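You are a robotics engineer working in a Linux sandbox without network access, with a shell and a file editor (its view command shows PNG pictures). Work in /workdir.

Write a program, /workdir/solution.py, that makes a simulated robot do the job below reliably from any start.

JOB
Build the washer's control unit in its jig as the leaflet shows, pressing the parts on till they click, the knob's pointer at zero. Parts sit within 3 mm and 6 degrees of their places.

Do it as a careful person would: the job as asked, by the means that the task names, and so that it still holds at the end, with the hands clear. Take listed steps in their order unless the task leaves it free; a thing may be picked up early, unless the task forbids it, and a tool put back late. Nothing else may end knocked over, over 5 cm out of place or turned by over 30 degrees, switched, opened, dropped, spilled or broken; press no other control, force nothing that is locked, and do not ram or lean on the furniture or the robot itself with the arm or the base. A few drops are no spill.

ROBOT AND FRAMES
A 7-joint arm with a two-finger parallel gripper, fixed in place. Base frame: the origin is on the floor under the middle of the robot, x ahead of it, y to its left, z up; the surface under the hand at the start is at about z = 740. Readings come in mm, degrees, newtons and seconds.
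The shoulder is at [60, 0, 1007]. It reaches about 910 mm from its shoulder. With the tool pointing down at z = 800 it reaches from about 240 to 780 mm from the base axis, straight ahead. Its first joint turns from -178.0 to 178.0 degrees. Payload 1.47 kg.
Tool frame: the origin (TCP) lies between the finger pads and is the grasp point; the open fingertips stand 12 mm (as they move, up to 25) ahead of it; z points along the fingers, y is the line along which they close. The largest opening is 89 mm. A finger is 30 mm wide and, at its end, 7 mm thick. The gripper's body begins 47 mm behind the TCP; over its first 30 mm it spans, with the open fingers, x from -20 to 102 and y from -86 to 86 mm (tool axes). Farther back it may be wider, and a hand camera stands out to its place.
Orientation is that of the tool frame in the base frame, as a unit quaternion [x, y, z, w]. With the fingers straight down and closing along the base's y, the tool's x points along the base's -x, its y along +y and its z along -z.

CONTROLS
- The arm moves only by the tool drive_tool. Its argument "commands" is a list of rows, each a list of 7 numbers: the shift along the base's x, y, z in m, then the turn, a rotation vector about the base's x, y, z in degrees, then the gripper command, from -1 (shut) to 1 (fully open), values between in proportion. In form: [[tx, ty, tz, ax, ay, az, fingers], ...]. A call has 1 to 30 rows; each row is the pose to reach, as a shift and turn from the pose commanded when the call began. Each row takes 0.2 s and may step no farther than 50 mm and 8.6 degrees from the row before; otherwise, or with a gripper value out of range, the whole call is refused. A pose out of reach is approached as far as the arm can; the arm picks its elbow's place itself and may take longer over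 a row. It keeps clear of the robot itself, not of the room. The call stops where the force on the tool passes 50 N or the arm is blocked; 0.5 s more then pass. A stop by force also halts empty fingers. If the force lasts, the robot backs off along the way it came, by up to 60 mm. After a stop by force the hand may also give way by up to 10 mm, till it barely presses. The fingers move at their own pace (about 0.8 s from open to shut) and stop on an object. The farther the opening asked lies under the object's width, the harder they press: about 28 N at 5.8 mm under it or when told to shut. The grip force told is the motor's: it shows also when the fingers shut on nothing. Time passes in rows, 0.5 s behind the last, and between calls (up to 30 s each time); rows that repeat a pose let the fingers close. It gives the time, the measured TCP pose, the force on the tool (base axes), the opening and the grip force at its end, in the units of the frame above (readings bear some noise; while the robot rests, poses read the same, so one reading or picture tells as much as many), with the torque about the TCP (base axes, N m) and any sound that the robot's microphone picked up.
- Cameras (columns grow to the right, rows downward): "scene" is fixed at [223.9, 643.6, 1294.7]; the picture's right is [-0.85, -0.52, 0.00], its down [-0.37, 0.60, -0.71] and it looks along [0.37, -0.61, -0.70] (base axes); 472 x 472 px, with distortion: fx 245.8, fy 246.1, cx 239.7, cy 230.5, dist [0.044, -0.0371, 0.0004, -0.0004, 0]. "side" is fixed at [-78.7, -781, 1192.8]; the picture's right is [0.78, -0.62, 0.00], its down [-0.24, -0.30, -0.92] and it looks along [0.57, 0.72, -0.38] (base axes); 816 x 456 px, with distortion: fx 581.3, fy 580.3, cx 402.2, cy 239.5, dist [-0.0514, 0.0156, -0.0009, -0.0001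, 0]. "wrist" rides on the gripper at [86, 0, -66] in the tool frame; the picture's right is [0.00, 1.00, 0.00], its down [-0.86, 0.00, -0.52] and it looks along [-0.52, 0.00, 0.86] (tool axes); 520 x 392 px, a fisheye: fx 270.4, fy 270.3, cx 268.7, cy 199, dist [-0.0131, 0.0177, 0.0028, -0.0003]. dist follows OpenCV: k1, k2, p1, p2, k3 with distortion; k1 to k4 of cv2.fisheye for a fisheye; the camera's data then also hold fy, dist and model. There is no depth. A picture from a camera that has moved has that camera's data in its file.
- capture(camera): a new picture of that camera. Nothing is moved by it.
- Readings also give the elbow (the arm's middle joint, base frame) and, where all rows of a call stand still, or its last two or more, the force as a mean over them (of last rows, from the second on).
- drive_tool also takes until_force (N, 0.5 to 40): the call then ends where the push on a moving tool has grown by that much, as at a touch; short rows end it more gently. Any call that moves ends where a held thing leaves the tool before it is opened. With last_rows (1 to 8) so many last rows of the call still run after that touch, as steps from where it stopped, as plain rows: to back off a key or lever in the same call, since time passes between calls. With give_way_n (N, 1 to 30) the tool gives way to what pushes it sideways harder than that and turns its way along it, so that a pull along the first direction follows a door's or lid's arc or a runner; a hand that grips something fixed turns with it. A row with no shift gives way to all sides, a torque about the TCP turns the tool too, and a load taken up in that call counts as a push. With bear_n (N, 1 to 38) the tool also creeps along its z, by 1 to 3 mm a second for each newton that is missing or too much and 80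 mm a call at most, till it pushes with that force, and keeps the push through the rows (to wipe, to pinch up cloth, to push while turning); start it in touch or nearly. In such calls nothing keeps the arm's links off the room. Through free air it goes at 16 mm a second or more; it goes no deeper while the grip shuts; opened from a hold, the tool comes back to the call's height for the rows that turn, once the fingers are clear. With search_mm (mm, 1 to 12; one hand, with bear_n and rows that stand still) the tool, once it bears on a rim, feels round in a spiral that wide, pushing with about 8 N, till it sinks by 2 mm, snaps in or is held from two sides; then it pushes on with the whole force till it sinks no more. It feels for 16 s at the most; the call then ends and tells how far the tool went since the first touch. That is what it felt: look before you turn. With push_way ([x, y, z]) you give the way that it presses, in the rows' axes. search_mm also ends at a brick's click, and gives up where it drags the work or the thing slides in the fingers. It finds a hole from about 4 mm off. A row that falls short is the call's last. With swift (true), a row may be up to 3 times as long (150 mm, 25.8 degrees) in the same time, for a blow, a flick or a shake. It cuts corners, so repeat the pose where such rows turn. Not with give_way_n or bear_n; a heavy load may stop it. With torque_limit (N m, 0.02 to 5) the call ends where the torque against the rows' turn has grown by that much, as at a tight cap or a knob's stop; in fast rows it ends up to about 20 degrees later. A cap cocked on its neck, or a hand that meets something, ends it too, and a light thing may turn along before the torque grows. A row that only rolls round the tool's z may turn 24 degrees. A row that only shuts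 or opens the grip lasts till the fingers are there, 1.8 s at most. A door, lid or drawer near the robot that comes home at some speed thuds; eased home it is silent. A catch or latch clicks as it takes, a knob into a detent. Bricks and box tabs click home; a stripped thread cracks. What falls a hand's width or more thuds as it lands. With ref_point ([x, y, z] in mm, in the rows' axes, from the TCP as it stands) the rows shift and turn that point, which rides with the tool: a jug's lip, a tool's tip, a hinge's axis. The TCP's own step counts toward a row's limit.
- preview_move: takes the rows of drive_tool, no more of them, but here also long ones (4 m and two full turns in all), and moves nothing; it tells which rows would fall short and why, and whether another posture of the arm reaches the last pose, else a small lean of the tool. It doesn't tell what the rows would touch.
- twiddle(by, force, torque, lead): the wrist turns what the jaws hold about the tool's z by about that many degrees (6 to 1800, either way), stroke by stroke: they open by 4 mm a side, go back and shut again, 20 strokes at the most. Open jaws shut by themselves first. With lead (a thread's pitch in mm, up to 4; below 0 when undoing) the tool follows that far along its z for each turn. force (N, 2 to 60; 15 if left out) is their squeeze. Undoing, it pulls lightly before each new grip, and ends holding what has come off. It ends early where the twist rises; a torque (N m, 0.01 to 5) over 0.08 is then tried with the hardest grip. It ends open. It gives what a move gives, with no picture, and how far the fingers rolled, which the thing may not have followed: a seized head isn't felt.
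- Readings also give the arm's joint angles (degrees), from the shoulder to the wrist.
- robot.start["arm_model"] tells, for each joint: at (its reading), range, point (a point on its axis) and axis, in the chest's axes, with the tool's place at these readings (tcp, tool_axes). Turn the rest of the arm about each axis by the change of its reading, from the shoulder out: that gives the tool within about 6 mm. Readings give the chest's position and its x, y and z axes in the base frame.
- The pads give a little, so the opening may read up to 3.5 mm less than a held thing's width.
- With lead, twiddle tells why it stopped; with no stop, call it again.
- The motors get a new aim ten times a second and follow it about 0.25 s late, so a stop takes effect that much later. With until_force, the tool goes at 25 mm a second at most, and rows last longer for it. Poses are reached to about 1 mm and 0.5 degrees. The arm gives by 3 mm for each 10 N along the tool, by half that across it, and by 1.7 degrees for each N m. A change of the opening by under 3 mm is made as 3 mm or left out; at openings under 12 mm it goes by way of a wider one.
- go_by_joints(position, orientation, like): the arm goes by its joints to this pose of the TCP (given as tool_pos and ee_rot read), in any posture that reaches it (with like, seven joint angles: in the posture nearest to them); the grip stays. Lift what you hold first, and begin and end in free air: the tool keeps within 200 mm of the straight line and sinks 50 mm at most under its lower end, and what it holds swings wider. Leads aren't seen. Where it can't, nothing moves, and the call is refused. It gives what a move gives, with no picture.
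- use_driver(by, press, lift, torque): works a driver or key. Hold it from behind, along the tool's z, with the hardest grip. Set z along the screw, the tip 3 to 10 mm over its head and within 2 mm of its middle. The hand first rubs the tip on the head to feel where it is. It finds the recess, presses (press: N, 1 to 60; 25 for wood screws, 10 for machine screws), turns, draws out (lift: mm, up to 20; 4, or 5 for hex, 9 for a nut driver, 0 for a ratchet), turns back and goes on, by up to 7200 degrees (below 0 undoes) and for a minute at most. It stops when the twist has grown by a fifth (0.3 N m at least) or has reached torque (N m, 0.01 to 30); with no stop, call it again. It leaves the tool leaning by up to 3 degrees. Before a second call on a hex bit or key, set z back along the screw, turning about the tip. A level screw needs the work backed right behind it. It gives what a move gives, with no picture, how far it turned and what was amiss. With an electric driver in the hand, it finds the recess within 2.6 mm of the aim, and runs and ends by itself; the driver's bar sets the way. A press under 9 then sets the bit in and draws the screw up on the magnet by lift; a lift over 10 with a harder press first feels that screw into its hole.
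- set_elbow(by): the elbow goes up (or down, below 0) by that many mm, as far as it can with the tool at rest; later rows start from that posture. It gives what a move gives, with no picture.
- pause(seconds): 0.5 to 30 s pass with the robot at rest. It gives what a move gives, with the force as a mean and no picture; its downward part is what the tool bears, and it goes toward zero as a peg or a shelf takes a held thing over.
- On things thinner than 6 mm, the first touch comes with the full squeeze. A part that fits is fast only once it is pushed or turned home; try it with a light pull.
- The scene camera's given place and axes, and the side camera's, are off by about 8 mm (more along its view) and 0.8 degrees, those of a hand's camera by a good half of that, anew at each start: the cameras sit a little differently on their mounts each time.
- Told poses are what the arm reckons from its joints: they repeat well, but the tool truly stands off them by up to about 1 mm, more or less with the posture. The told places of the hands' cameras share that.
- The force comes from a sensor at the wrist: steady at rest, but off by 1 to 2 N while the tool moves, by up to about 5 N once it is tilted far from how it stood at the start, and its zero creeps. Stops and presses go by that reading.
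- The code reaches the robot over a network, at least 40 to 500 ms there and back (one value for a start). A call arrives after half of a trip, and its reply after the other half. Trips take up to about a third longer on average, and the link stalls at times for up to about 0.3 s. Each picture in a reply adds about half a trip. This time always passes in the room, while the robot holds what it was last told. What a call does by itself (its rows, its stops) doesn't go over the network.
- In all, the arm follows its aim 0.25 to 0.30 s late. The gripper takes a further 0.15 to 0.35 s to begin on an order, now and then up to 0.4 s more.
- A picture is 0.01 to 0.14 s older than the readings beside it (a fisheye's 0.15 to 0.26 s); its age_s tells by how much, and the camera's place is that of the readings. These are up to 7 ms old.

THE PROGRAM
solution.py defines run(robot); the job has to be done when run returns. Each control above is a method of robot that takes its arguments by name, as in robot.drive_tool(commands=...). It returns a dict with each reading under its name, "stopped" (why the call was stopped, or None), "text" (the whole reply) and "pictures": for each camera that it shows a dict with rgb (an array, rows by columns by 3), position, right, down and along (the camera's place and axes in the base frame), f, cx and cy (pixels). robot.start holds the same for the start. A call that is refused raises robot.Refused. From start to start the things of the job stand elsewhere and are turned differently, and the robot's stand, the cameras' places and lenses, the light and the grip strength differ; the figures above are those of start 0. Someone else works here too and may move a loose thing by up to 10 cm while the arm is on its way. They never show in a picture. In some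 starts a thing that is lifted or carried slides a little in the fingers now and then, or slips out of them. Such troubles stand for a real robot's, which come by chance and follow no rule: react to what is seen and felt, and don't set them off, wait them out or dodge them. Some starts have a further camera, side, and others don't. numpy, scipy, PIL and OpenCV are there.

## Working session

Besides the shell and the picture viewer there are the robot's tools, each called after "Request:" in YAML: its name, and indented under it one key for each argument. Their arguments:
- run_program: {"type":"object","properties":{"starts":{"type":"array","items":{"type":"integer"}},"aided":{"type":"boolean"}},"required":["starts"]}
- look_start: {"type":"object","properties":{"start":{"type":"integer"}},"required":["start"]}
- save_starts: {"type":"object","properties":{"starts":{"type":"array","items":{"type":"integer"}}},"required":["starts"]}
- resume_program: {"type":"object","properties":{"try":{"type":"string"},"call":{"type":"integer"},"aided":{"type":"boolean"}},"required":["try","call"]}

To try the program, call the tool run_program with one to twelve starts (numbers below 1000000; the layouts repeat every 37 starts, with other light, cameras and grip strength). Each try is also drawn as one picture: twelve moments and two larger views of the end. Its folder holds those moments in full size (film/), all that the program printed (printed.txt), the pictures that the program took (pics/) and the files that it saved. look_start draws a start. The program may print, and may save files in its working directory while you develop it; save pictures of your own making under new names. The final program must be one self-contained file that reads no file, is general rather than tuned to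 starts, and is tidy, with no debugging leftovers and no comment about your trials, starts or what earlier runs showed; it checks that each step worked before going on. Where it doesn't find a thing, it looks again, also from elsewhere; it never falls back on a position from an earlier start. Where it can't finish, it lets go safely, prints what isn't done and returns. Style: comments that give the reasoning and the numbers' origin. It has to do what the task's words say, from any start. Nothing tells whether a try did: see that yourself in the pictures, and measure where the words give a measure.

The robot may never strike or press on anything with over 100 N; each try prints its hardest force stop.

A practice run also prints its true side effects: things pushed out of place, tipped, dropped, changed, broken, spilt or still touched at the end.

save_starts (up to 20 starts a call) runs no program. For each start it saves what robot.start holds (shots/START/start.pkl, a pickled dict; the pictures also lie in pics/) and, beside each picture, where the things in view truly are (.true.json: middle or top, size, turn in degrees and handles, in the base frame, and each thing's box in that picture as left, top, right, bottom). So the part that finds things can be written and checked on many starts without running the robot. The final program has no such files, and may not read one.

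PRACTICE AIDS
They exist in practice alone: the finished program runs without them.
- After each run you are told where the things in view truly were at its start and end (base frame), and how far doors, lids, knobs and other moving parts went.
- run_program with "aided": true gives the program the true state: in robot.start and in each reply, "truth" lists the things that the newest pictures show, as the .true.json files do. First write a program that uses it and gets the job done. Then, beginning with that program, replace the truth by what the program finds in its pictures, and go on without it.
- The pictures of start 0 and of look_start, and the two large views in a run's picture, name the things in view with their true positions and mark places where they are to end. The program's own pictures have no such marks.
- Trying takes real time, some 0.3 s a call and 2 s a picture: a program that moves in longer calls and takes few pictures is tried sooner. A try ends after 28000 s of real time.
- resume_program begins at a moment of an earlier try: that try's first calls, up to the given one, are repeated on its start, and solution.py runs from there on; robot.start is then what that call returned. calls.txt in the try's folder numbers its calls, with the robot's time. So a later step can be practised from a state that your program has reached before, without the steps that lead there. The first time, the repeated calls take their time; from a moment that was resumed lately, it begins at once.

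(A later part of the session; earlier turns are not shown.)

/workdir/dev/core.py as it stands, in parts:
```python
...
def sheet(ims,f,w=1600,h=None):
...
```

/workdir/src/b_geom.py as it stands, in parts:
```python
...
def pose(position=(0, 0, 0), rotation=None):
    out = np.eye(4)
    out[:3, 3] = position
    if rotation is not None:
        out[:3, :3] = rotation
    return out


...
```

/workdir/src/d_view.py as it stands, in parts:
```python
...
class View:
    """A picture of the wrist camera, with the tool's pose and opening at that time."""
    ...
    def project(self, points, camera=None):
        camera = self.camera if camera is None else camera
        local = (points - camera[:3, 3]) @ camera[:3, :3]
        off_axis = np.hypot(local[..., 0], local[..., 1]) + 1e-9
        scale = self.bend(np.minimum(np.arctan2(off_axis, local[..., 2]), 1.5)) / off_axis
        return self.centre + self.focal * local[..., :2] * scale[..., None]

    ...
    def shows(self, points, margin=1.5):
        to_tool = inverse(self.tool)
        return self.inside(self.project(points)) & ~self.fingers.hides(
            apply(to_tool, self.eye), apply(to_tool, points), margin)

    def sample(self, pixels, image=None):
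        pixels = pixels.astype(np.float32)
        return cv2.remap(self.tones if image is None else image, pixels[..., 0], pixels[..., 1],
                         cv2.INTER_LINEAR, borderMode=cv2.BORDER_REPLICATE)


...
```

```bash
cd /workdir && cat src/e_kin.py dev/collect.py dev/core.py dev/mk.sh dev/dims.py
```

```text
# ---------------------------------------------------------------- the arm

class Kinematics:
    """The arm's joints, from the model in robot.start."""

    # With the elbow bent less than 42 degrees the arm is within 10 mm of full
    # stretch and no longer follows a straight line well.
    LEAST_BEND = 42.0

    def __init__(self, start):
        model, chest = start['arm_model'], np.array(start['chest position'])
        self.at = np.array(model['at'])
        self.low, self.high = np.array(model['range']).T + [[3], [-3]]
        self.low[3] = self.LEAST_BEND
        self.points = np.array(model['point']) + chest
        self.axes = np.array(model['axis']) / np.linalg.norm(model['axis'], axis=1, keepdims=True)
        self.tool = pose(np.array(model['tcp']) + chest, np.array(model['tool_axes']).T)
        self.shoulder = self.points[0]

    def forward(self, joints):
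        """The tool's pose, and each joint's place and axis."""
        rotation, offset, points, axes = np.eye(3), np.zeros(3), [], []
        for point, axis, angle in zip(self.points, self.axes, joints - self.at):
            points.append(rotation @ point + offset)
            axes.append(rotation @ axis)
            own = turn(axis * angle)
            offset = offset + rotation @ (point - own @ point)
            rotation = rotation @ own
        return pose(offset, rotation) @ self.tool, np.array(points), np.array(axes)

    def bearing(self, point):
        return heading(point - self.shoulder)

    def radius(self, point):
        return float(np.linalg.norm((point - self.shoulder)[:2]))

    def at_polar(self, radius, bearing, z):
        return np.array([*(self.shoulder + radius * direction(bearing))[:2], z])

    def solve(self, tool):
        """The elbow-up posture that reaches a pose, or None. The third joint stays at zero."""
        bearing = self.bearing(tool[:3, 3])
        roll = wrap(bearing - heading(tool[:3, 1]) - 90)
        joints, moving = np.array([bearing, 25, 0, 110, 0, 45, roll], float), [0, 1, 3, 4, 5, 6]
        for _ in range(25):
            reached, points, axes = self.forward(joints)
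            # 200 mm of lever put turns and shifts on one scale.
            error = np.r_[tool[:3, 3] - reached[:3, 3], 200 * np.radians(turn_of(tool[:3, :3] @ reached[:3, :3].T))]
            if np.linalg.norm(error) < 0.3:
                joints[[0, 4, 6]] = wrap(joints[[0, 4, 6]])
                return joints if np.all((joints >= self.low) & (joints <= self.high)) else None
            slopes = np.vstack([np.cross(axes, reached[:3, 3] - points).T, 200 * axes.T])[:, moving]
            step = np.degrees(np.linalg.solve(slopes.T @ slopes + 30 * np.eye(6), slopes.T @ error))
            joints[moving] += step * min(1, 30 / np.abs(step).max())
        return None


def hand(position, yaw, lean=0.0):
    """A tool pose, fingers down, with the camera on the side that yaw names.

    A lean above zero swings the fingertips toward that side and raises the camera.
    """
    return flat(*position, yaw) @ spin(y=-lean) @ spin(x=180)


class Arm:
    """The robot's controls in terms of poses."""

    def __init__(self, robot):
        self.robot, self.reply = robot, robot.start
        self.kinematics = Kinematics(robot.start)
        self.aim = self.tool
        self.fingers = 1.0
        self.mount = np.eye(4)
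        self.clicks = 0

    @property
    def tool(self):
        return pose(self.reply['tool_pos'], Rotation.from_quat(self.reply['ee_rot']).as_matrix())

    @property
    def opening(self):
        return self.reply['grip_width']

    @property
    def joints(self):
        return np.array(self.reply['joint angles'])

    def note(self, reply):
        self.reply = reply
        self.clicks += any(line.startswith('heard') and ('snap' in line or 'click' in line)
                           for line in reply['text'].splitlines())
        if reply['stopped']:
            self.aim = self.tool
        return not reply['stopped']

    def drive(self, poses, **options):
        """One row for each pose. Tells whether the call ran to its end."""
        rows = [[*((p - self.aim)[:3, 3] / 1000), *turn_of(p[:3, :3] @ self.aim[:3, :3].T), self.fingers]
                for p in poses]
        reply = self.robot.drive_tool(commands=[[float(x) for x in row] for row in rows], **options)
        self.aim = poses[-1]
        return self.note(reply)

    def line(self, target, step=25.0, **options):
        """A straight move. The last row is repeated, so that the arm is at rest for a picture."""
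        start = self.aim
        offset, swing = (target - start)[:3, 3], turn_of(target[:3, :3] @ start[:3, :3].T)
        count = int(max(np.linalg.norm(offset) / step, np.linalg.norm(swing) / 7)) + 1
        poses = [pose(start[:3, 3] + offset * k / count, turn(swing * k / count) @ start[:3, :3])
                 for k in range(1, count + 1)] + [target]
        return all(self.drive(poses[k:k + 30], **options) for k in range(0, len(poses), 30))

    def by_joints(self, target, joints):
        reply = self.robot.go_by_joints(
            position=target[:3, 3].tolist(), like=joints.tolist(),
            orientation=Rotation.from_matrix(target[:3, :3]).as_quat().tolist())
        self.aim = target
        return self.note(reply)

    def look(self):
        reply = self.robot.capture(camera='wrist')
        return View(reply['pictures']['wrist'], self.tool, self.opening, self.mount)

import pickle
def run(robot):
    a=Arm(robot); k=a.kinematics; out=[]
    CAM=np.array([86,0,-66.])
    for r,lean,bs in ((470,20,(85,40,-5,-50)),(570,45,(-50,-15,20,55,90))):
        for b in bs:
            t=hand(k.at_polar(r,b,1040),b,lean)@shift(*-CAM)
            q=k.solve(t); a.by_joints(t,q); a.drive([t])
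            r_=robot.capture(camera='wrist')
            out.append({'pic':r_['pictures']['wrist'],'tool_pos':a.reply['tool_pos'],'ee_rot':a.reply['ee_rot'],'w':a.opening})
    print(a.reply['clock'],list(r_.keys()))
    pickle.dump(out,open('survey.pkl','wb'))
import glob,pickle,sys,os,json,time
for _f in sorted(glob.glob('/workdir/src/[a-y]_*.py')): exec(compile(open(_f).read(),_f,'exec'))
np.set_printoptions(precision=2,suppress=True,linewidth=170)
def loadview(f,mount=np.eye(4)):
    d=pickle.load(open(f,'rb'))
    return View(d['pic'],pose(d['tool_pos'],Rotation.from_quat(d['ee_rot']).as_matrix()),d['w'],mount)
def draw(v,es,frames,k=4,pad=15,full=False):
    px=np.vstack([e.pixels for e in es if len(e.pixels)])
    lo=np.maximum(px.min(0).astype(int)-pad,0); hi=np.minimum(px.max(0).astype(int)+pad,v.rgb.shape[1::-1])
    if full: lo=np.zeros(2,int); hi=np.array(v.rgb.shape[1::-1])
    im=(255*(v.rgb[lo[1]:hi[1],lo[0]:hi[0],::-1]/255.)**.65).astype(np.uint8)
    im=cv2.resize(im,None,fx=k,fy=k,interpolation=cv2.INTER_CUBIC)
    for e,f in zip(es,frames):
        if not len(e.points): continue
        for p,s in zip(v.project(apply(f,e.points)),e.support(f)):
            q=((p-lo+.5)*k-.5).round().astype(int); cv2.circle(im,tuple(q.tolist()),1,(0,int(255*s),int(255*(1-s))),-1)
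    return im
def sheet(ims,f,w=1600,h=None):
    if h: ims=[cv2.resize(i,(max(1,int(i.shape[1]*h/i.shape[0])),h),interpolation=cv2.INTER_AREA) for i in ims]
    rows=[[]]
    for i in ims:
        if rows[-1] and sum(j.shape[1] for j in rows[-1])+i.shape[1]>w: rows.append([])
        rows[-1].append(i)
    W=max(sum(j.shape[1] for j in r) for r in rows); out=[]
    for r in rows:
        H=max(j.shape[0] for j in r); a=np.zeros((H,W,3),np.uint8); x=0
        for j in r: a[:j.shape[0],x:x+j.shape[1]]=j; x+=j.shape[1]
        out.append(a)
    cv2.imwrite(f,np.vstack(out))
#!/bin/bash
# usage: mk.sh extra.py ... : builds solution.py from src plus the extra files
cd /workdir; cat src/[a-y]_*.py "$@" > solution.py; python3 -m py_compile solution.py
from core import *
from scipy.optimize import least_squares
X=np.array([-3.58247976,0.96017404,6.78261879,0.43340035,0.06538926,0.14228276])
X[1]+=.8*.5189; X[2]-=.8*.8548
MOUNT0=nudged(np.eye(4),X)
def fitdims(make,d0,views,frame,free=(0,1,5),reaches=(4,3,2,2,1.5),perview=.3,show=None,dsig=2.,sel=None,k=3):
    keys=list(d0); d=np.array([d0[k] for k in keys],float); d00=d.copy(); nv=len(views)
    dv=np.zeros((nv,3)); free=list(free)
    for reach in reaches:
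        sh=make(**dict(zip(keys,d)))
        es=[Edges(v,sh,shift(*o)@frame,reach) for v,o in zip(views,dv)]
        # point motion per dimension
        dP=[]
        for v,e,o in zip(views,es,dv):
            eye=apply(inverse(shift(*o)@frame),v.eye); rows=[]
            def allp(s):
                b,dr=s.boxes,s.drums; s.boxes,s.drums=[],[]; r=s.edges(eye); s.boxes,s.drums=b,dr; return r
            P0,_,N0=allp(sh)
            idx=np.array([np.argmin(np.abs(P0-p).sum(1)+1e3*(N0!=n)) for p,n in zip(e.points,e.number)],int)
            for i in range(len(d)):
                for eps in (1e-4,-1e-4):
                    dd=d.copy(); dd[i]+=eps; P1=allp(make(**dict(zip(keys,dd))))[0]
                    if len(P1)==len(P0): break
                rows.append((P1-P0)[idx]/eps if len(P1)==len(P0) else P0[idx]*0)
            dP.append(np.array(rows))
        def mis(x):
            st=np.zeros(6); st[free]=x[:len(free)]; f=nudged(frame,st); dd=x[len(free):len(free)+len(d)]+d00-d; o=x[len(free)+len(d):].reshape(nv,3); out=[]
            for e,D,oo in zip(es,dP,o):
                if not len(e.points): continue
                P=e.points; e.points=P+np.tensordot(dd,D,1); out.append(e.misses(shift(*oo)@f)); e.points=P
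            return np.concatenate(out)
        w=np.concatenate([e.weight for e in es])
        x=robust_step(mis,w,np.r_[np.zeros(len(free)),d-d00,dv.ravel()],np.r_[[10]*len(free),[dsig]*len(d),[perview/5,perview/5,perview/10]*nv],reach/2.5)
        st=np.zeros(6); st[free]=x[:len(free)]; frame=nudged(frame,st); d=d00+x[len(free):len(free)+len(d)]; dv=x[len(free)+len(d):].reshape(nv,3)
    print(frame[:3,3],round(yaw_of(frame),2),{k:round(float(v),2) for k,v in zip(keys,d)},'dv',np.abs(dv).mean(0))
    sh=make(**dict(zip(keys,d)))
    ims=[]
    for i,(v,o) in enumerate(zip(views,dv)):
        if sel is not None and i not in sel: continue
        f=shift(*o)@frame; e=Edges(v,sh,f,2)
        if len(e.points): ims.append(draw(v,[e],[f],k))
    return ims
def V(run,n,ks): return [loadview(f'runs/{run}/{n}_{k}.pkl',MOUNT0) for k in ks if os.path.exists(f'runs/{run}/{n}_{k}.pkl')]
```

View /workdir/start0/pics/000_scene.png

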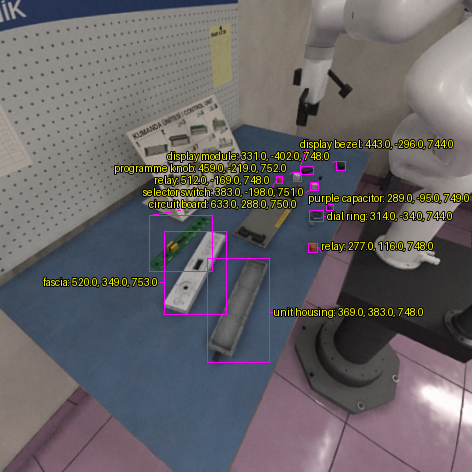

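Request:
run_program:
  starts: [0,1,2,3,4,5,6,7,8]

```text
start 0: the program ran to its end; ended at 29 s after 27 calls; force stops 0; side effects: none; picture: runs/011_start0/film.png
truly, at the start (base frame, mm): unit housing middle [369.0, 383.0, 748.0], turned -81.0 degrees; circuit board middle [633.0, 288.0, 750.0], turned -90.0 degrees; purple capacitor middle [289.0, -95.0, 749.0], turned -39.0 degrees; selector switch middle [383.0, -198.0, 751.0], turned -52.0 degrees; display module middle [331.0, -402.0, 748.0], turned 121.0 degrees; buzzer middle [374.0, -265.0, 748.0], turned 59.0 degrees; relay middle [277.0, 116.0, 748.0], turned 42.0 degrees; relay middle [512.0, -169.0, 748.0], turned 64.0 degrees; relay middle [549.0, -402.0, 748.0], turned -109.0 degrees; fascia middle [520.0, 349.0, 753.0], turned -78.0 degrees; display bezel middle [443.0, -296.0, 744.0], turned -121.0 degrees; dial ring middle [314.0, -34.0, 744.0], turned 108.0 degrees; programme knob middle [459.0, -219.0, 752.0], turned 119.0 degrees; red button cap middle [431.0, -166.0, 746.0], turned -44.0 degrees; grey button cap middle [582.0, -118.0, 746.0], turned -96.0 degrees; grey button cap middle [313.0, 19.0, 746.0], turned -167.0 degrees
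truly, at the end (base frame, mm): unit housing middle [369.0, 383.0, 748.0], turned -81.0 degrees; circuit board middle [633.0, 288.0, 750.0], turned -90.0 degrees; purple capacitor middle [289.0, -95.0, 749.0], turned -39.0 degrees; selector switch middle [383.0, -198.0, 751.0], turned -52.0 degrees; display module middle [331.0, -402.0, 748.0], turned 121.0 degrees; buzzer middle [374.0, -265.0, 748.0], turned 59.0 degrees; relay middle [277.0, 116.0, 748.0], turned 42.0 degrees; relay middle [512.0, -169.0, 748.0], turned 64.0 degrees; relay middle [549.0, -402.0, 748.0], turned -109.0 degrees; fascia middle [520.0, 349.0, 753.0], turned -78.0 degrees; display bezel middle [443.0, -296.0, 744.0], turned -121.0 degrees; dial ring middle [314.0, -34.0, 744.0], turned 108.0 degrees; programme knob middle [459.0, -219.0, 752.0], turned 119.0 degrees; red button cap middle [431.0, -166.0, 746.0], turned -44.0 degrees; grey button cap middle [582.0, -118.0, 746.0], turned -96.0 degrees; grey button cap middle [313.0, 19.0, 746.0], turned -167.0 degrees
29.1 ['stopped', 'text', 'taken', 'pictures']

start 1: the program ran to its end; ended at 27 s after 27 calls; force stops 0; side effects: none; picture: runs/011_start1/film.png
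truly, at the start (base frame, mm): unit housing middle [417.0, 480.0, 748.0], turned -76.0 degrees; circuit board middle [544.0, 502.0, 750.0], turned -95.0 degrees; purple capacitor middle [427.0, -155.0, 749.0], turned 51.0 degrees; selector switch middle [708.0, 24.0, 751.0], turned -35.0 degrees; display module middle [501.0, -254.0, 748.0], turned 98.0 degrees; buzzer middle [553.0, -300.0, 748.0], turned 17.0 degrees; relay middle [453.0, -361.0, 748.0], turned 141.0 degrees; relay middle [439.0, -116.0, 748.0], turned -21.0 degrees; relay middle [676.0, 117.0, 748.0], turned -138.0 degrees; fascia middle [744.0, 506.0, 753.0], turned -175.0 degrees; display bezel middle [397.0, -361.0, 744.0], turned 132.0 degrees; dial ring middle [435.0, 173.0, 744.0], turned -103.0 degrees; programme knob middle [808.0, -236.0, 752.0], turned -56.0 degrees; red button cap middle [692.0, -96.0, 746.0], turned 148.0 degrees; grey button cap middle [632.0, -79.0, 746.0], turned -95.0 degrees; grey button cap middle [517.0, -367.0, 746.0], turned 107.0 degrees
truly, at the end (base frame, mm): unit housing middle [417.0, 480.0, 748.0], turned -76.0 degrees; circuit board middle [544.0, 502.0, 750.0], turned -95.0 degrees; purple capacitor middle [427.0, -155.0, 749.0], turned 51.0 degrees; selector switch middle [708.0, 24.0, 751.0], turned -35.0 degrees; display module middle [501.0, -254.0, 748.0], turned 98.0 degrees; buzzer middle [553.0, -300.0, 748.0], turned 17.0 degrees; relay middle [453.0, -361.0, 748.0], turned 141.0 degrees; relay middle [439.0, -116.0, 748.0], turned -21.0 degrees; relay middle [676.0, 117.0, 748.0], turned -138.0 degrees; fascia middle [744.0, 506.0, 753.0], turned -175.0 degrees; display bezel middle [397.0, -361.0, 744.0], turned 132.0 degrees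; dial ring middle [435.0, 173.0, 744.0], turned -103.0 degrees; programme knob middle [808.0, -236.0, 752.0], turned -56.0 degrees; red button cap middle [692.0, -96.0, 746.0], turned 148.0 degrees; grey button cap middle [632.0, -79.0, 746.0], turned -95.0 degrees; grey button cap middle [517.0, -367.0, 746.0], turned 107.0 degrees
26.9 ['stopped', 'text', 'taken', 'pictures']

start 2: the program ran to its end; ended at 29 s after 27 calls; force stops 0; side effects: none; picture: runs/011_start2/film.png
truly, at the start (base frame, mm): unit housing middle [81.0, 580.0, 748.0], turned -46.0 degrees; circuit board middle [170.0, 717.0, 750.0], turned -58.0 degrees; purple capacitor middle [244.0, 451.0, 749.0], turned 177.0 degrees; selector switch middle [588.0, 336.0, 751.0], turned -131.0 degrees; display module middle [577.0, 55.0, 748.0], turned -106.0 degrees; buzzer middle [308.0, 336.0, 748.0], turned -67.0 degrees; relay middle [490.0, 246.0, 748.0], turned 84.0 degrees; relay middle [305.0, 290.0, 748.0], turned -110.0 degrees; relay middle [347.0, 270.0, 748.0], turned 87.0 degrees; fascia middle [302.0, 758.0, 753.0], turned -34.0 degrees; display bezel middle [670.0, 327.0, 744.0], turned 98.0 degrees; dial ring middle [699.0, 244.0, 744.0], turned 109.0 degrees; programme knob middle [561.0, 219.0, 752.0], turned 27.0 degrees; red button cap middle [462.0, 567.0, 746.0], turned -176.0 degrees; grey button cap middle [575.0, 380.0, 746.0], turned -139.0 degrees; grey button cap middle [390.0, 347.0, 746.0], turned 74.0 degrees
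truly, at the end (base frame, mm): unit housing middle [81.0, 580.0, 748.0], turned -46.0 degrees; circuit board middle [170.0, 717.0, 750.0], turned -58.0 degrees; purple capacitor middle [244.0, 451.0, 749.0], turned 177.0 degrees; selector switch middle [588.0, 336.0, 751.0], turned -131.0 degrees; display module middle [577.0, 55.0, 748.0], turned -106.0 degrees; buzzer middle [308.0, 336.0, 748.0], turned -67.0 degrees; relay middle [490.0, 246.0, 748.0], turned 84.0 degrees; relay middle [305.0, 290.0, 748.0], turned -110.0 degrees; relay middle [347.0, 270.0, 748.0], turned 87.0 degrees; fascia middle [302.0, 758.0, 753.0], turned -34.0 degrees; display bezel middle [670.0, 327.0, 744.0], turned 98.0 degrees; dial ring middle [699.0, 244.0, 744.0], turned 109.0 degrees; programme knob middle [561.0, 219.0, 752.0], turned 27.0 degrees; red button cap middle [462.0, 567.0, 746.0], turned -176.0 degrees; grey button cap middle [575.0, 380.0, 746.0], turned -139.0 degrees; grey button cap middle [390.0, 347.0, 746.0], turned 74.0 degrees
28.5 ['stopped', 'text', 'taken', 'pictures']

start 3: the program ran to its end; ended at 29 s after 27 calls; force stops 0; side effects: none; picture: runs/011_start3/film.png
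truly, at the start (base frame, mm): unit housing middle [428.0, 497.0, 748.0], turned -78.0 degrees; circuit board middle [533.0, 459.0, 750.0], turned -91.0 degrees; purple capacitor middle [705.0, 137.0, 749.0], turned -167.0 degrees; selector switch middle [397.0, 127.0, 751.0], turned -164.0 degrees; display module middle [695.0, 73.0, 748.0], turned 133.0 degrees; buzzer middle [506.0, -182.0, 748.0], turned 77.0 degrees; relay middle [449.0, 190.0, 748.0], turned -92.0 degrees; relay middle [530.0, -99.0, 748.0], turned 34.0 degrees; relay middle [613.0, -78.0, 748.0], turned -44.0 degrees; fascia middle [662.0, 430.0, 753.0], turned -112.0 degrees; display bezel middle [448.0, -130.0, 744.0], turned 180.0 degrees; dial ring middle [575.0, -372.0, 744.0], turned 77.0 degrees; programme knob middle [425.0, 66.0, 752.0], turned 113.0 degrees; red button cap middle [650.0, 255.0, 746.0], turned 92.0 degrees; grey button cap middle [370.0, -37.0, 746.0], turned 104.0 degrees; grey button cap middle [742.0, -166.0, 746.0], turned -50.0 degrees
truly, at the end (base frame, mm): unit housing middle [428.0, 497.0, 748.0], turned -78.0 degrees; circuit board middle [533.0, 459.0, 750.0], turned -91.0 degrees; purple capacitor middle [705.0, 137.0, 749.0], turned -167.0 degrees; selector switch middle [397.0, 127.0, 751.0], turned -164.0 degrees; display module middle [695.0, 73.0, 748.0], turned 133.0 degrees; buzzer middle [506.0, -182.0, 748.0], turned 77.0 degrees; relay middle [449.0, 190.0, 748.0], turned -92.0 degrees; relay middle [530.0, -99.0, 748.0], turned 34.0 degrees; relay middle [613.0, -78.0, 748.0], turned -44.0 degrees; fascia middle [662.0, 430.0, 753.0], turned -112.0 degrees; display bezel middle [448.0, -130.0, 744.0], turned 180.0 degrees; dial ring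 middle [575.0, -372.0, 744.0], turned 77.0 degrees; programme knob middle [425.0, 66.0, 752.0], turned 113.0 degrees; red button cap middle [650.0, 255.0, 746.0], turned 92.0 degrees; grey button cap middle [370.0, -37.0, 746.0], turned 104.0 degrees; grey button cap middle [742.0, -166.0, 746.0], turned -50.0 degrees
28.3 ['stopped', 'text', 'taken', 'pictures']

start 4: the program ran to its end; ended at 30 s after 27 calls; force stops 0; side effects: none; picture: runs/011_start4/film.png
truly, at the start (base frame, mm): unit housing middle [81.0, 597.0, 748.0], turned -29.0 degrees; circuit board middle [195.0, 641.0, 750.0], turned -48.0 degrees; purple capacitor middle [559.0, 179.0, 749.0], turned 157.0 degrees; selector switch middle [585.0, 129.0, 751.0], turned 39.0 degrees; display module middle [649.0, 46.0, 748.0], turned -57.0 degrees; buzzer middle [333.0, 309.0, 748.0], turned 38.0 degrees; relay middle [688.0, 405.0, 748.0], turned 19.0 degrees; relay middle [589.0, 505.0, 748.0], turned 118.0 degrees; relay middle [697.0, 295.0, 748.0], turned 12.0 degrees; fascia middle [296.0, 742.0, 753.0], turned 161.0 degrees; display bezel middle [502.0, 160.0, 744.0], turned 55.0 degrees; dial ring middle [476.0, 548.0, 744.0], turned 28.0 degrees; programme knob middle [734.0, 252.0, 752.0], turned -88.0 degrees; red button cap middle [583.0, 266.0, 746.0], turned -47.0 degrees; grey button cap middle [435.0, 590.0, 746.0], turned 100.0 degrees; grey button cap middle [417.0, 272.0, 746.0], turned 170.0 degrees
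truly, at the end (base frame, mm): unit housing middle [81.0, 597.0, 748.0], turned -29.0 degrees; circuit board middle [195.0, 641.0, 750.0], turned -48.0 degrees; purple capacitor middle [559.0, 179.0, 749.0], turned 157.0 degrees; selector switch middle [585.0, 129.0, 751.0], turned 39.0 degrees; display module middle [649.0, 46.0, 748.0], turned -57.0 degrees; buzzer middle [333.0, 309.0, 748.0], turned 38.0 degrees; relay middle [688.0, 405.0, 748.0], turned 19.0 degrees; relay middle [589.0, 505.0, 748.0], turned 118.0 degrees; relay middle [697.0, 295.0, 748.0], turned 12.0 degrees; fascia middle [296.0, 742.0, 753.0], turned 161.0 degrees; display bezel middle [502.0, 160.0, 744.0], turned 55.0 degrees; dial ring middle [476.0, 548.0, 744.0], turned 28.0 degrees; programme knob middle [734.0, 252.0, 752.0], turned -88.0 degrees; red button cap middle [583.0, 266.0, 746.0], turned -47.0 degrees; grey button cap middle [435.0, 590.0, 746.0], turned 100.0 degrees; grey button cap middle [417.0, 272.0, 746.0], turned 170.0 degrees
29.4 ['stopped', 'text', 'taken', 'pictures']

start 5: the program ran to its end; ended at 25 s after 27 calls; force stops 0; side effects: none; picture: runs/011_start5/film.png
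truly, at the start (base frame, mm): unit housing middle [114.0, 434.0, 748.0], turned 126.0 degrees; circuit board middle [147.0, 568.0, 750.0], turned -43.0 degrees; purple capacitor middle [493.0, 174.0, 749.0], turned -64.0 degrees; selector switch middle [534.0, 235.0, 751.0], turned 30.0 degrees; display module middle [711.0, 157.0, 748.0], turned -57.0 degrees; buzzer middle [516.0, 65.0, 748.0], turned 36.0 degrees; relay middle [257.0, 280.0, 748.0], turned -154.0 degrees; relay middle [667.0, 409.0, 748.0], turned -105.0 degrees; relay middle [496.0, 448.0, 748.0], turned 68.0 degrees; fascia middle [264.0, 688.0, 753.0], turned 144.0 degrees; display bezel middle [387.0, 216.0, 744.0], turned -26.0 degrees; dial ring middle [554.0, -31.0, 744.0], turned 109.0 degrees; programme knob middle [693.0, 222.0, 752.0], turned -173.0 degrees; red button cap middle [697.0, 327.0, 746.0], turned -61.0 degrees; grey button cap middle [807.0, 222.0, 746.0], turned -158.0 degrees; grey button cap middle [576.0, 334.0, 746.0], turned -165.0 degrees
truly, at the end (base frame, mm): unit housing middle [114.0, 434.0, 748.0], turned 126.0 degrees; circuit board middle [147.0, 568.0, 750.0], turned -43.0 degrees; purple capacitor middle [493.0, 174.0, 749.0], turned -64.0 degrees; selector switch middle [534.0, 235.0, 751.0], turned 30.0 degrees; display module middle [711.0, 157.0, 748.0], turned -57.0 degrees; buzzer middle [516.0, 65.0, 748.0], turned 36.0 degrees; relay middle [257.0, 280.0, 748.0], turned -154.0 degrees; relay middle [667.0, 409.0, 748.0], turned -105.0 degrees; relay middle [496.0, 448.0, 748.0], turned 68.0 degrees; fascia middle [264.0, 688.0, 753.0], turned 144.0 degrees; display bezel middle [387.0, 216.0, 744.0], turned -26.0 degrees; dial ring middle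 [554.0, -31.0, 744.0], turned 109.0 degrees; programme knob middle [693.0, 222.0, 752.0], turned -173.0 degrees; red button cap middle [697.0, 327.0, 746.0], turned -61.0 degrees; grey button cap middle [807.0, 222.0, 746.0], turned -158.0 degrees; grey button cap middle [576.0, 334.0, 746.0], turned -165.0 degrees
25.3 ['stopped', 'text', 'taken', 'pictures']

start 6: the program ran to its end; ended at 26 s after 27 calls; force stops 0; side effects: none; picture: runs/011_start6/film.png
truly, at the start (base frame, mm): unit housing middle [84.0, 478.0, 748.0], turned -41.0 degrees; circuit board middle [117.0, 636.0, 750.0], turned 143.0 degrees; purple capacitor middle [427.0, 454.0, 749.0], turned -83.0 degrees; selector switch middle [313.0, 248.0, 751.0], turned 49.0 degrees; display module middle [590.0, 41.0, 748.0], turned 50.0 degrees; buzzer middle [347.0, 200.0, 748.0], turned -168.0 degrees; relay middle [404.0, 174.0, 748.0], turned 152.0 degrees; relay middle [709.0, 375.0, 748.0], turned -87.0 degrees; relay middle [633.0, 160.0, 748.0], turned -93.0 degrees; fascia middle [439.0, 571.0, 753.0], turned 143.0 degrees; display bezel middle [579.0, 185.0, 744.0], turned -132.0 degrees; dial ring middle [742.0, 303.0, 744.0], turned -2.0 degrees; programme knob middle [468.0, 182.0, 752.0], turned -150.0 degrees; red button cap middle [624.0, 461.0, 746.0], turned 173.0 degrees; grey button cap middle [657.0, 316.0, 746.0], turned -147.0 degrees; grey button cap middle [527.0, 93.0, 746.0], turned 21.0 degrees
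truly, at the end (base frame, mm): unit housing middle [84.0, 478.0, 748.0], turned -41.0 degrees; circuit board middle [117.0, 636.0, 750.0], turned 143.0 degrees; purple capacitor middle [427.0, 454.0, 749.0], turned -83.0 degrees; selector switch middle [313.0, 248.0, 751.0], turned 49.0 degrees; display module middle [590.0, 41.0, 748.0], turned 50.0 degrees; buzzer middle [347.0, 200.0, 748.0], turned -168.0 degrees; relay middle [404.0, 174.0, 748.0], turned 152.0 degrees; relay middle [709.0, 375.0, 748.0], turned -87.0 degrees; relay middle [633.0, 160.0, 748.0], turned -93.0 degrees; fascia middle [439.0, 571.0, 753.0], turned 143.0 degrees; display bezel middle [579.0, 185.0, 744.0], turned -132.0 degrees; dial ring middle [742.0, 303.0, 744.0], turned -2.0 degrees; programme knob middle [468.0, 182.0, 752.0], turned -150.0 degrees; red button cap middle [624.0, 461.0, 746.0], turned 173.0 degrees; grey button cap middle [657.0, 316.0, 746.0], turned -147.0 degrees; grey button cap middle [527.0, 93.0, 746.0], turned 21.0 degrees
25.9 ['stopped', 'text', 'taken', 'pictures']

start 7: the program ran to its end; ended at 27 s after 27 calls; force stops 0; side effects: none; picture: runs/011_start7/film.png
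truly, at the start (base frame, mm): unit housing middle [118.0, 399.0, 748.0], turned -51.0 degrees; circuit board middle [131.0, 562.0, 750.0], turned -45.0 degrees; purple capacitor middle [444.0, 60.0, 749.0], turned -125.0 degrees; selector switch middle [311.0, 234.0, 751.0], turned -37.0 degrees; display module middle [506.0, 123.0, 748.0], turned -24.0 degrees; buzzer middle [689.0, 89.0, 748.0], turned 34.0 degrees; relay middle [798.0, 245.0, 748.0], turned -127.0 degrees; relay middle [256.0, 178.0, 748.0], turned 105.0 degrees; relay middle [493.0, -25.0, 748.0], turned 94.0 degrees; fascia middle [296.0, 718.0, 753.0], turned -109.0 degrees; display bezel middle [382.0, 156.0, 744.0], turned -25.0 degrees; dial ring middle [498.0, 422.0, 744.0], turned 62.0 degrees; programme knob middle [648.0, 158.0, 752.0], turned 49.0 degrees; red button cap middle [641.0, 222.0, 746.0], turned 61.0 degrees; grey button cap middle [526.0, 40.0, 746.0], turned 48.0 degrees; grey button cap middle [669.0, 284.0, 746.0], turned -69.0 degrees
truly, at the end (base frame, mm): unit housing middle [118.0, 399.0, 748.0], turned -51.0 degrees; circuit board middle [131.0, 562.0, 750.0], turned -45.0 degrees; purple capacitor middle [444.0, 60.0, 749.0], turned -125.0 degrees; selector switch middle [311.0, 234.0, 751.0], turned -37.0 degrees; display module middle [506.0, 123.0, 748.0], turned -24.0 degrees; buzzer middle [689.0, 89.0, 748.0], turned 34.0 degrees; relay middle [798.0, 245.0, 748.0], turned -127.0 degrees; relay middle [256.0, 178.0, 748.0], turned 105.0 degrees; relay middle [493.0, -25.0, 748.0], turned 94.0 degrees; fascia middle [296.0, 718.0, 753.0], turned -109.0 degrees; display bezel middle [382.0, 156.0, 744.0], turned -25.0 degrees; dial ring middle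 [498.0, 422.0, 744.0], turned 62.0 degrees; programme knob middle [648.0, 158.0, 752.0], turned 49.0 degrees; red button cap middle [641.0, 222.0, 746.0], turned 61.0 degrees; grey button cap middle [526.0, 40.0, 746.0], turned 48.0 degrees; grey button cap middle [669.0, 284.0, 746.0], turned -69.0 degrees
26.8 ['stopped', 'text', 'taken', 'pictures']

start 8: the program ran to its end; ended at 32 s after 27 calls; force stops 0; side effects: none; picture: runs/011_start8/film.png
truly, at the start (base frame, mm): unit housing middle [365.0, 544.0, 748.0], turned -92.0 degrees; circuit board middle [394.0, 277.0, 750.0], turned 6.0 degrees; purple capacitor middle [586.0, -347.0, 749.0], turned -17.0 degrees; selector switch middle [340.0, 185.0, 751.0], turned 148.0 degrees; display module middle [338.0, -69.0, 748.0], turned 94.0 degrees; buzzer middle [546.0, -195.0, 748.0], turned 40.0 degrees; relay middle [323.0, 128.0, 748.0], turned -107.0 degrees; relay middle [393.0, -399.0, 748.0], turned -84.0 degrees; relay middle [612.0, 30.0, 748.0], turned 76.0 degrees; fascia middle [607.0, 468.0, 753.0], turned 32.0 degrees; display bezel middle [599.0, -92.0, 744.0], turned -50.0 degrees; dial ring middle [296.0, 73.0, 744.0], turned 5.0 degrees; programme knob middle [735.0, -257.0, 752.0], turned 38.0 degrees; red button cap middle [380.0, -308.0, 746.0], turned 169.0 degrees; grey button cap middle [339.0, -440.0, 746.0], turned 109.0 degrees; grey button cap middle [536.0, 78.0, 746.0], turned -162.0 degrees
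truly, at the end (base frame, mm): unit housing middle [365.0, 544.0, 748.0], turned -92.0 degrees; circuit board middle [394.0, 277.0, 750.0], turned 6.0 degrees; purple capacitor middle [586.0, -347.0, 749.0], turned -17.0 degrees; selector switch middle [340.0, 185.0, 751.0], turned 148.0 degrees; display module middle [338.0, -69.0, 748.0], turned 94.0 degrees; buzzer middle [546.0, -195.0, 748.0], turned 40.0 degrees; relay middle [323.0, 128.0, 748.0], turned -107.0 degrees; relay middle [393.0, -399.0, 748.0], turned -84.0 degrees; relay middle [612.0, 30.0, 748.0], turned 76.0 degrees; fascia middle [607.0, 468.0, 753.0], turned 32.0 degrees; display bezel middle [599.0, -92.0, 744.0], turned -50.0 degrees; dial ring middle [296.0, 73.0, 744.0], turned 5.0 degrees; programme knob middle [735.0, -257.0, 752.0], turned 38.0 degrees; red button cap middle [380.0, -308.0, 746.0], turned 169.0 degrees; grey button cap middle [339.0, -440.0, 746.0], turned 109.0 degrees; grey button cap middle [536.0, 78.0, 746.0], turned -162.0 degrees
31.4 ['stopped', 'text', 'taken', 'pictures']
```

```bash
cd /workdir && cat >> dev/core.py <<'EOF'
def survey(s,mount=np.eye(4)):
    f=sorted(glob.glob(f'/workdir/runs/*_start{s}/survey.pkl'))[0]
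    return [View(d['pic'],pose(d['tool_pos'],Rotation.from_quat(d['ee_rot']).as_matrix()),d['w'],mount) for d in pickle.load(open(f,'rb'))]
EOF
cd dev && python3 -c "
from core import *
vs=survey(1); sheet([v.rgb[...,::-1] for v in vs],'/workdir/tmp/a.png',w=1600)
"; cat ../tmp/tr.py
```

```text
import json,glob,numpy as np,collections
def truth(s):
    T=[]
    for f in sorted(glob.glob(f'shots/{s}/pics/*.true.json')):
        for t in json.load(open(f))['things']:
            if not any(u['name']==t['name'] and u['centre']==t['centre'] for u in T): T.append(t)
    return T
if __name__=='__main__':
  by=collections.defaultdict(list)
  for s in range(27):
    T=truth(s)
    print(s,len(T),sorted(collections.Counter(t['name'] for t in T).items()) if s<1 else '')
    for t in T: by[t['name']].append((s,t))
  for n,l in by.items():
    c=np.array([t['centre'] for s,t in l])
    r=np.hypot(c[:,0],c[:,1])
    print(n,len(l),c.min(0),c.max(0),'r',r.min().round(),r.max().round(),set(tuple(t['size']) for s,t in l),collections.Counter(t['tilt'] for s,t in l),set(tuple(t['foot_top_z']) for s,t in l), set(k for s,t in l for k in t))
```

View /workdir/tmp/a.png

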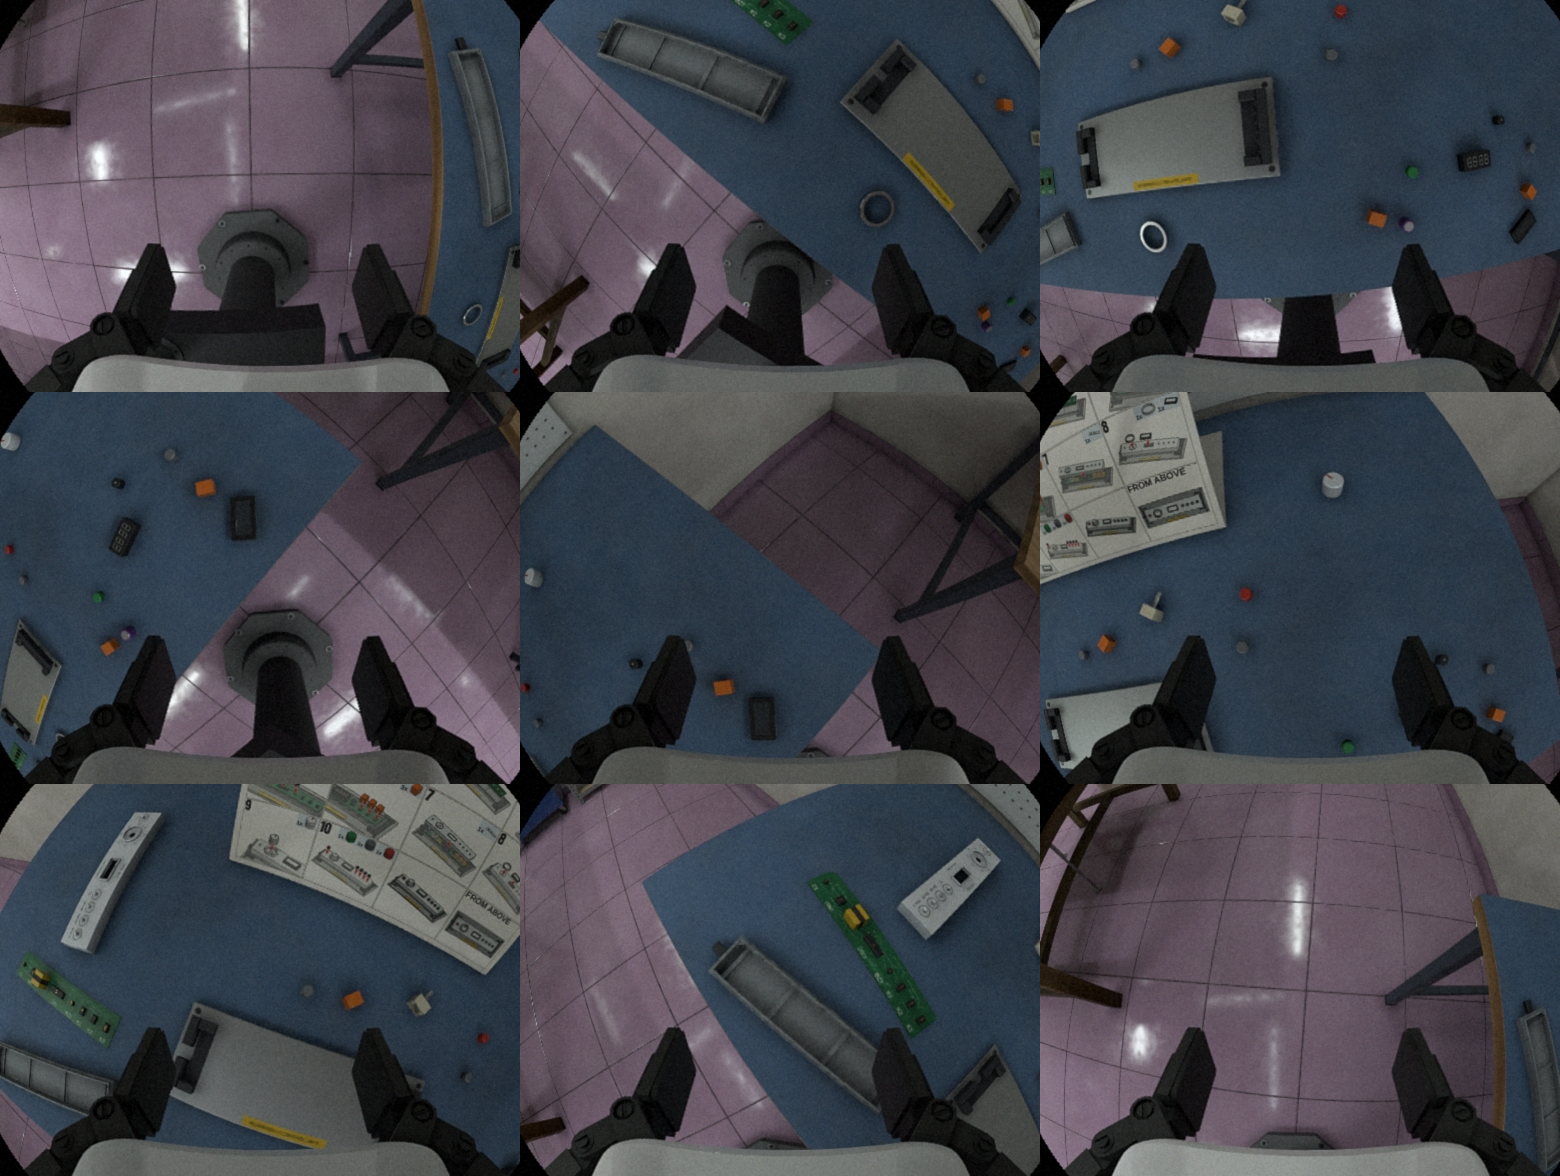

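```bash
cd /workdir/dev && cat > mos.py <<'EOF'
from core import *
def mosaic(vs,z=745,res=2.,x0=-150,x1=1000,y0=-600,y1=950):
    xs=np.arange(x1,x0,-res); ys=np.arange(y1,y0,-res)
    X,Y=np.meshgrid(xs,ys,indexing='ij'); P=np.stack([X,Y,0*X+z],-1)
    best=np.zeros(X.shape); out=np.zeros(X.shape+(3,),np.uint8)
    for v in vs:
        px=v.project(P); ok=v.shows(P.reshape(-1,3),6).reshape(X.shape)
        d=np.linalg.norm(P-v.eye,axis=-1); q=ok/d
        im=v.sample(px,v.rgb); m=q>best; out[m]=im[m]; best[m]=q[m]
    return out
if __name__=='__main__':
    sheet([mosaic(survey(s),res=3)[...,::-1] for s in range(9)],'/workdir/tmp/a.png')
EOF
python3 mos.py
```

```text
(no output)
```

View /workdir/tmp/a.png

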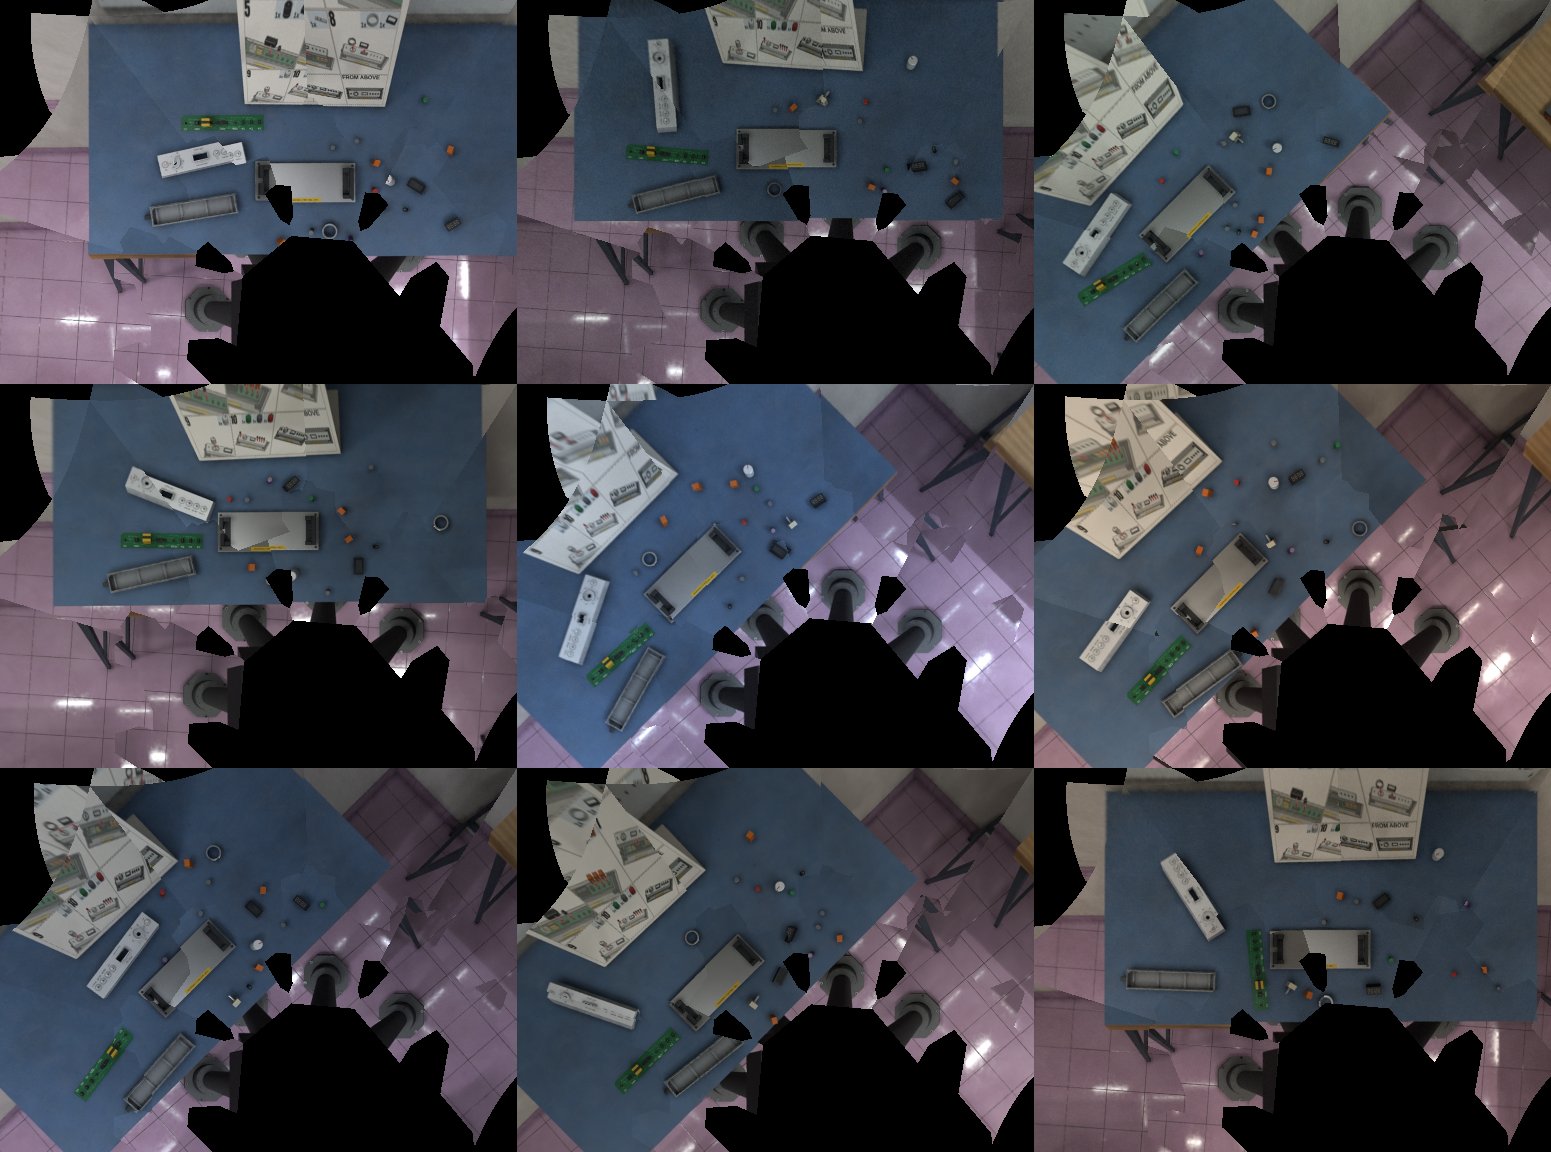

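```bash
cd /workdir/dev && cat > seg.py <<'EOF'
from core import *
def chroma(v):
    f=cv2.GaussianBlur(v.rgb.astype(np.float32),(0,0),1.0)+3
    l=np.log(f)
    return np.stack([l[...,2]-l[...,0], l[...,1]-(l[...,0]+l[...,2])/2],-1), l.mean(-1)
ims=[]
for s,ks in ((1,(2,3)),(4,(1,6)),(5,(1,6)),(8,(3,6))):
    vs=survey(s)
    for k,v in enumerate(vs):
        c,l=chroma(v)
        m=(c[...,0]>.3)&(np.abs(c[...,1])<.2)
        if m.sum()<3000: continue
        c0=np.median(c[m],0)
        print(s,k,c0,c[m].std(0),np.exp(np.median(l[m])).round(), 'body',c[375:385,230:290].mean((0,1)),np.exp(l[375:385,230:290].mean()).round())
        if k in ks:
            d=np.linalg.norm((c-c0)*(1,1.5),axis=-1)
            ims+= [v.rgb[:330,:,::-1],cv2.applyColorMap(np.clip(d*400,0,255).astype(np.uint8),cv2.COLORMAP_TURBO)[:330]]
sheet(ims,'/workdir/tmp/a.png',w=2100)
EOF
python3 seg.py
```

```text
1 0 [0.5  0.03] [0.04 0.01] 61.0 body [-0.01  0.02] 122.0
1 1 [0.48 0.03] [0.04 0.02] 56.0 body [-0.    0.03] 100.0
1 2 [0.47 0.02] [0.04 0.01] 63.0 body [0.01 0.03] 89.0
1 3 [0.47 0.02] [0.04 0.01] 64.0 body [-0.05  0.03] 82.0
1 4 [0.48 0.02] [0.04 0.01] 58.0 body [-0.03  0.03] 87.0
1 5 [0.47 0.02] [0.04 0.01] 59.0 body [-0.04  0.04] 92.0
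1 6 [0.47 0.03] [0.04 0.02] 59.0 body [-0.    0.03] 102.0
1 7 [0.48 0.03] [0.05 0.02] 61.0 body [0.   0.03] 127.0
1 8 [0.5  0.03] [0.05 0.01] 60.0 body [0.01 0.03] 148.0
4 0 [ 0.63 -0.01] [0.06 0.02] 84.0 body [ 0.18 -0.03] 122.0
4 1 [ 0.62 -0.01] [0.06 0.01] 89.0 body [ 0.22 -0.01] 112.0
4 2 [ 0.62 -0.01] [0.07 0.02] 90.0 body [ 0.14 -0.04] 110.0
4 3 [ 0.6  -0.01] [0.12 0.03] 88.0 body [ 0.11 -0.05] 141.0
4 4 [ 0.37 -0.05] [0.14 0.04] 69.0 body [ 0.14 -0.02] 177.0
4 5 [ 0.62 -0.01] [0.07 0.02] 78.0 body [ 0.12 -0.01] 108.0
4 6 [ 0.61 -0.01] [0.07 0.01] 85.0 body [0.18 0.  ] 120.0
4 7 [ 0.61 -0.01] [0.07 0.01] 84.0 body [ 0.18 -0.  ] 128.0
4 8 [ 0.62 -0.01] [0.07 0.02] 90.0 body [ 0.15 -0.01] 149.0
5 0 [0.33 0.01] [0.02 0.01] 85.0 body [-0.12 -0.01] 46.0
5 1 [0.32 0.01] [0.02 0.  ] 82.0 body [-0.15 -0.02] 46.0
5 2 [0.32 0.01] [0.02 0.  ] 84.0 body [-0.22 -0.06] 22.0
5 3 [0.32 0.01] [0.02 0.  ] 93.0 body [-0.14 -0.02] 45.0
5 5 [0.32 0.01] [0.02 0.01] 68.0 body [-0.15  0.  ] 41.0
5 6 [0.32 0.01] [0.02 0.01] 80.0 body [0.26 0.  ] 78.0
5 7 [0.32 0.01] [0.02 0.  ] 83.0 body [0.32 0.01] 81.0
5 8 [0.32 0.01] [0.02 0.01] 87.0 body [0.1 0. ] 66.0
8 0 [0.37 0.01] [0.02 0.01] 75.0 body [-0.09 -0.01] 35.0
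8 1 [0.36 0.01] [0.03 0.01] 64.0 body [-0.13 -0.02] 33.0
8 2 [0.34 0.01] [0.03 0.01] 64.0 body [-0.22 -0.07] 15.0
8 3 [0.35 0.01] [0.03 0.01] 61.0 body [-0.12 -0.02] 31.0
8 4 [0.34 0.01] [0.03 0.01] 64.0 body [0.34 0.  ] 68.0
8 5 [0.35 0.01] [0.03 0.01] 57.0 body [0.33 0.01] 55.0
8 6 [0.35 0.01] [0.03 0.01] 62.0 body [-0.08  0.01] 110.0
8 7 [0.36 0.01] [0.03 0.01] 72.0 body [0.33 0.  ] 76.0
8 8 [0.38 0.01] [0.03 0.01] 70.0 body [-0.1  -0.01] 33.0
```

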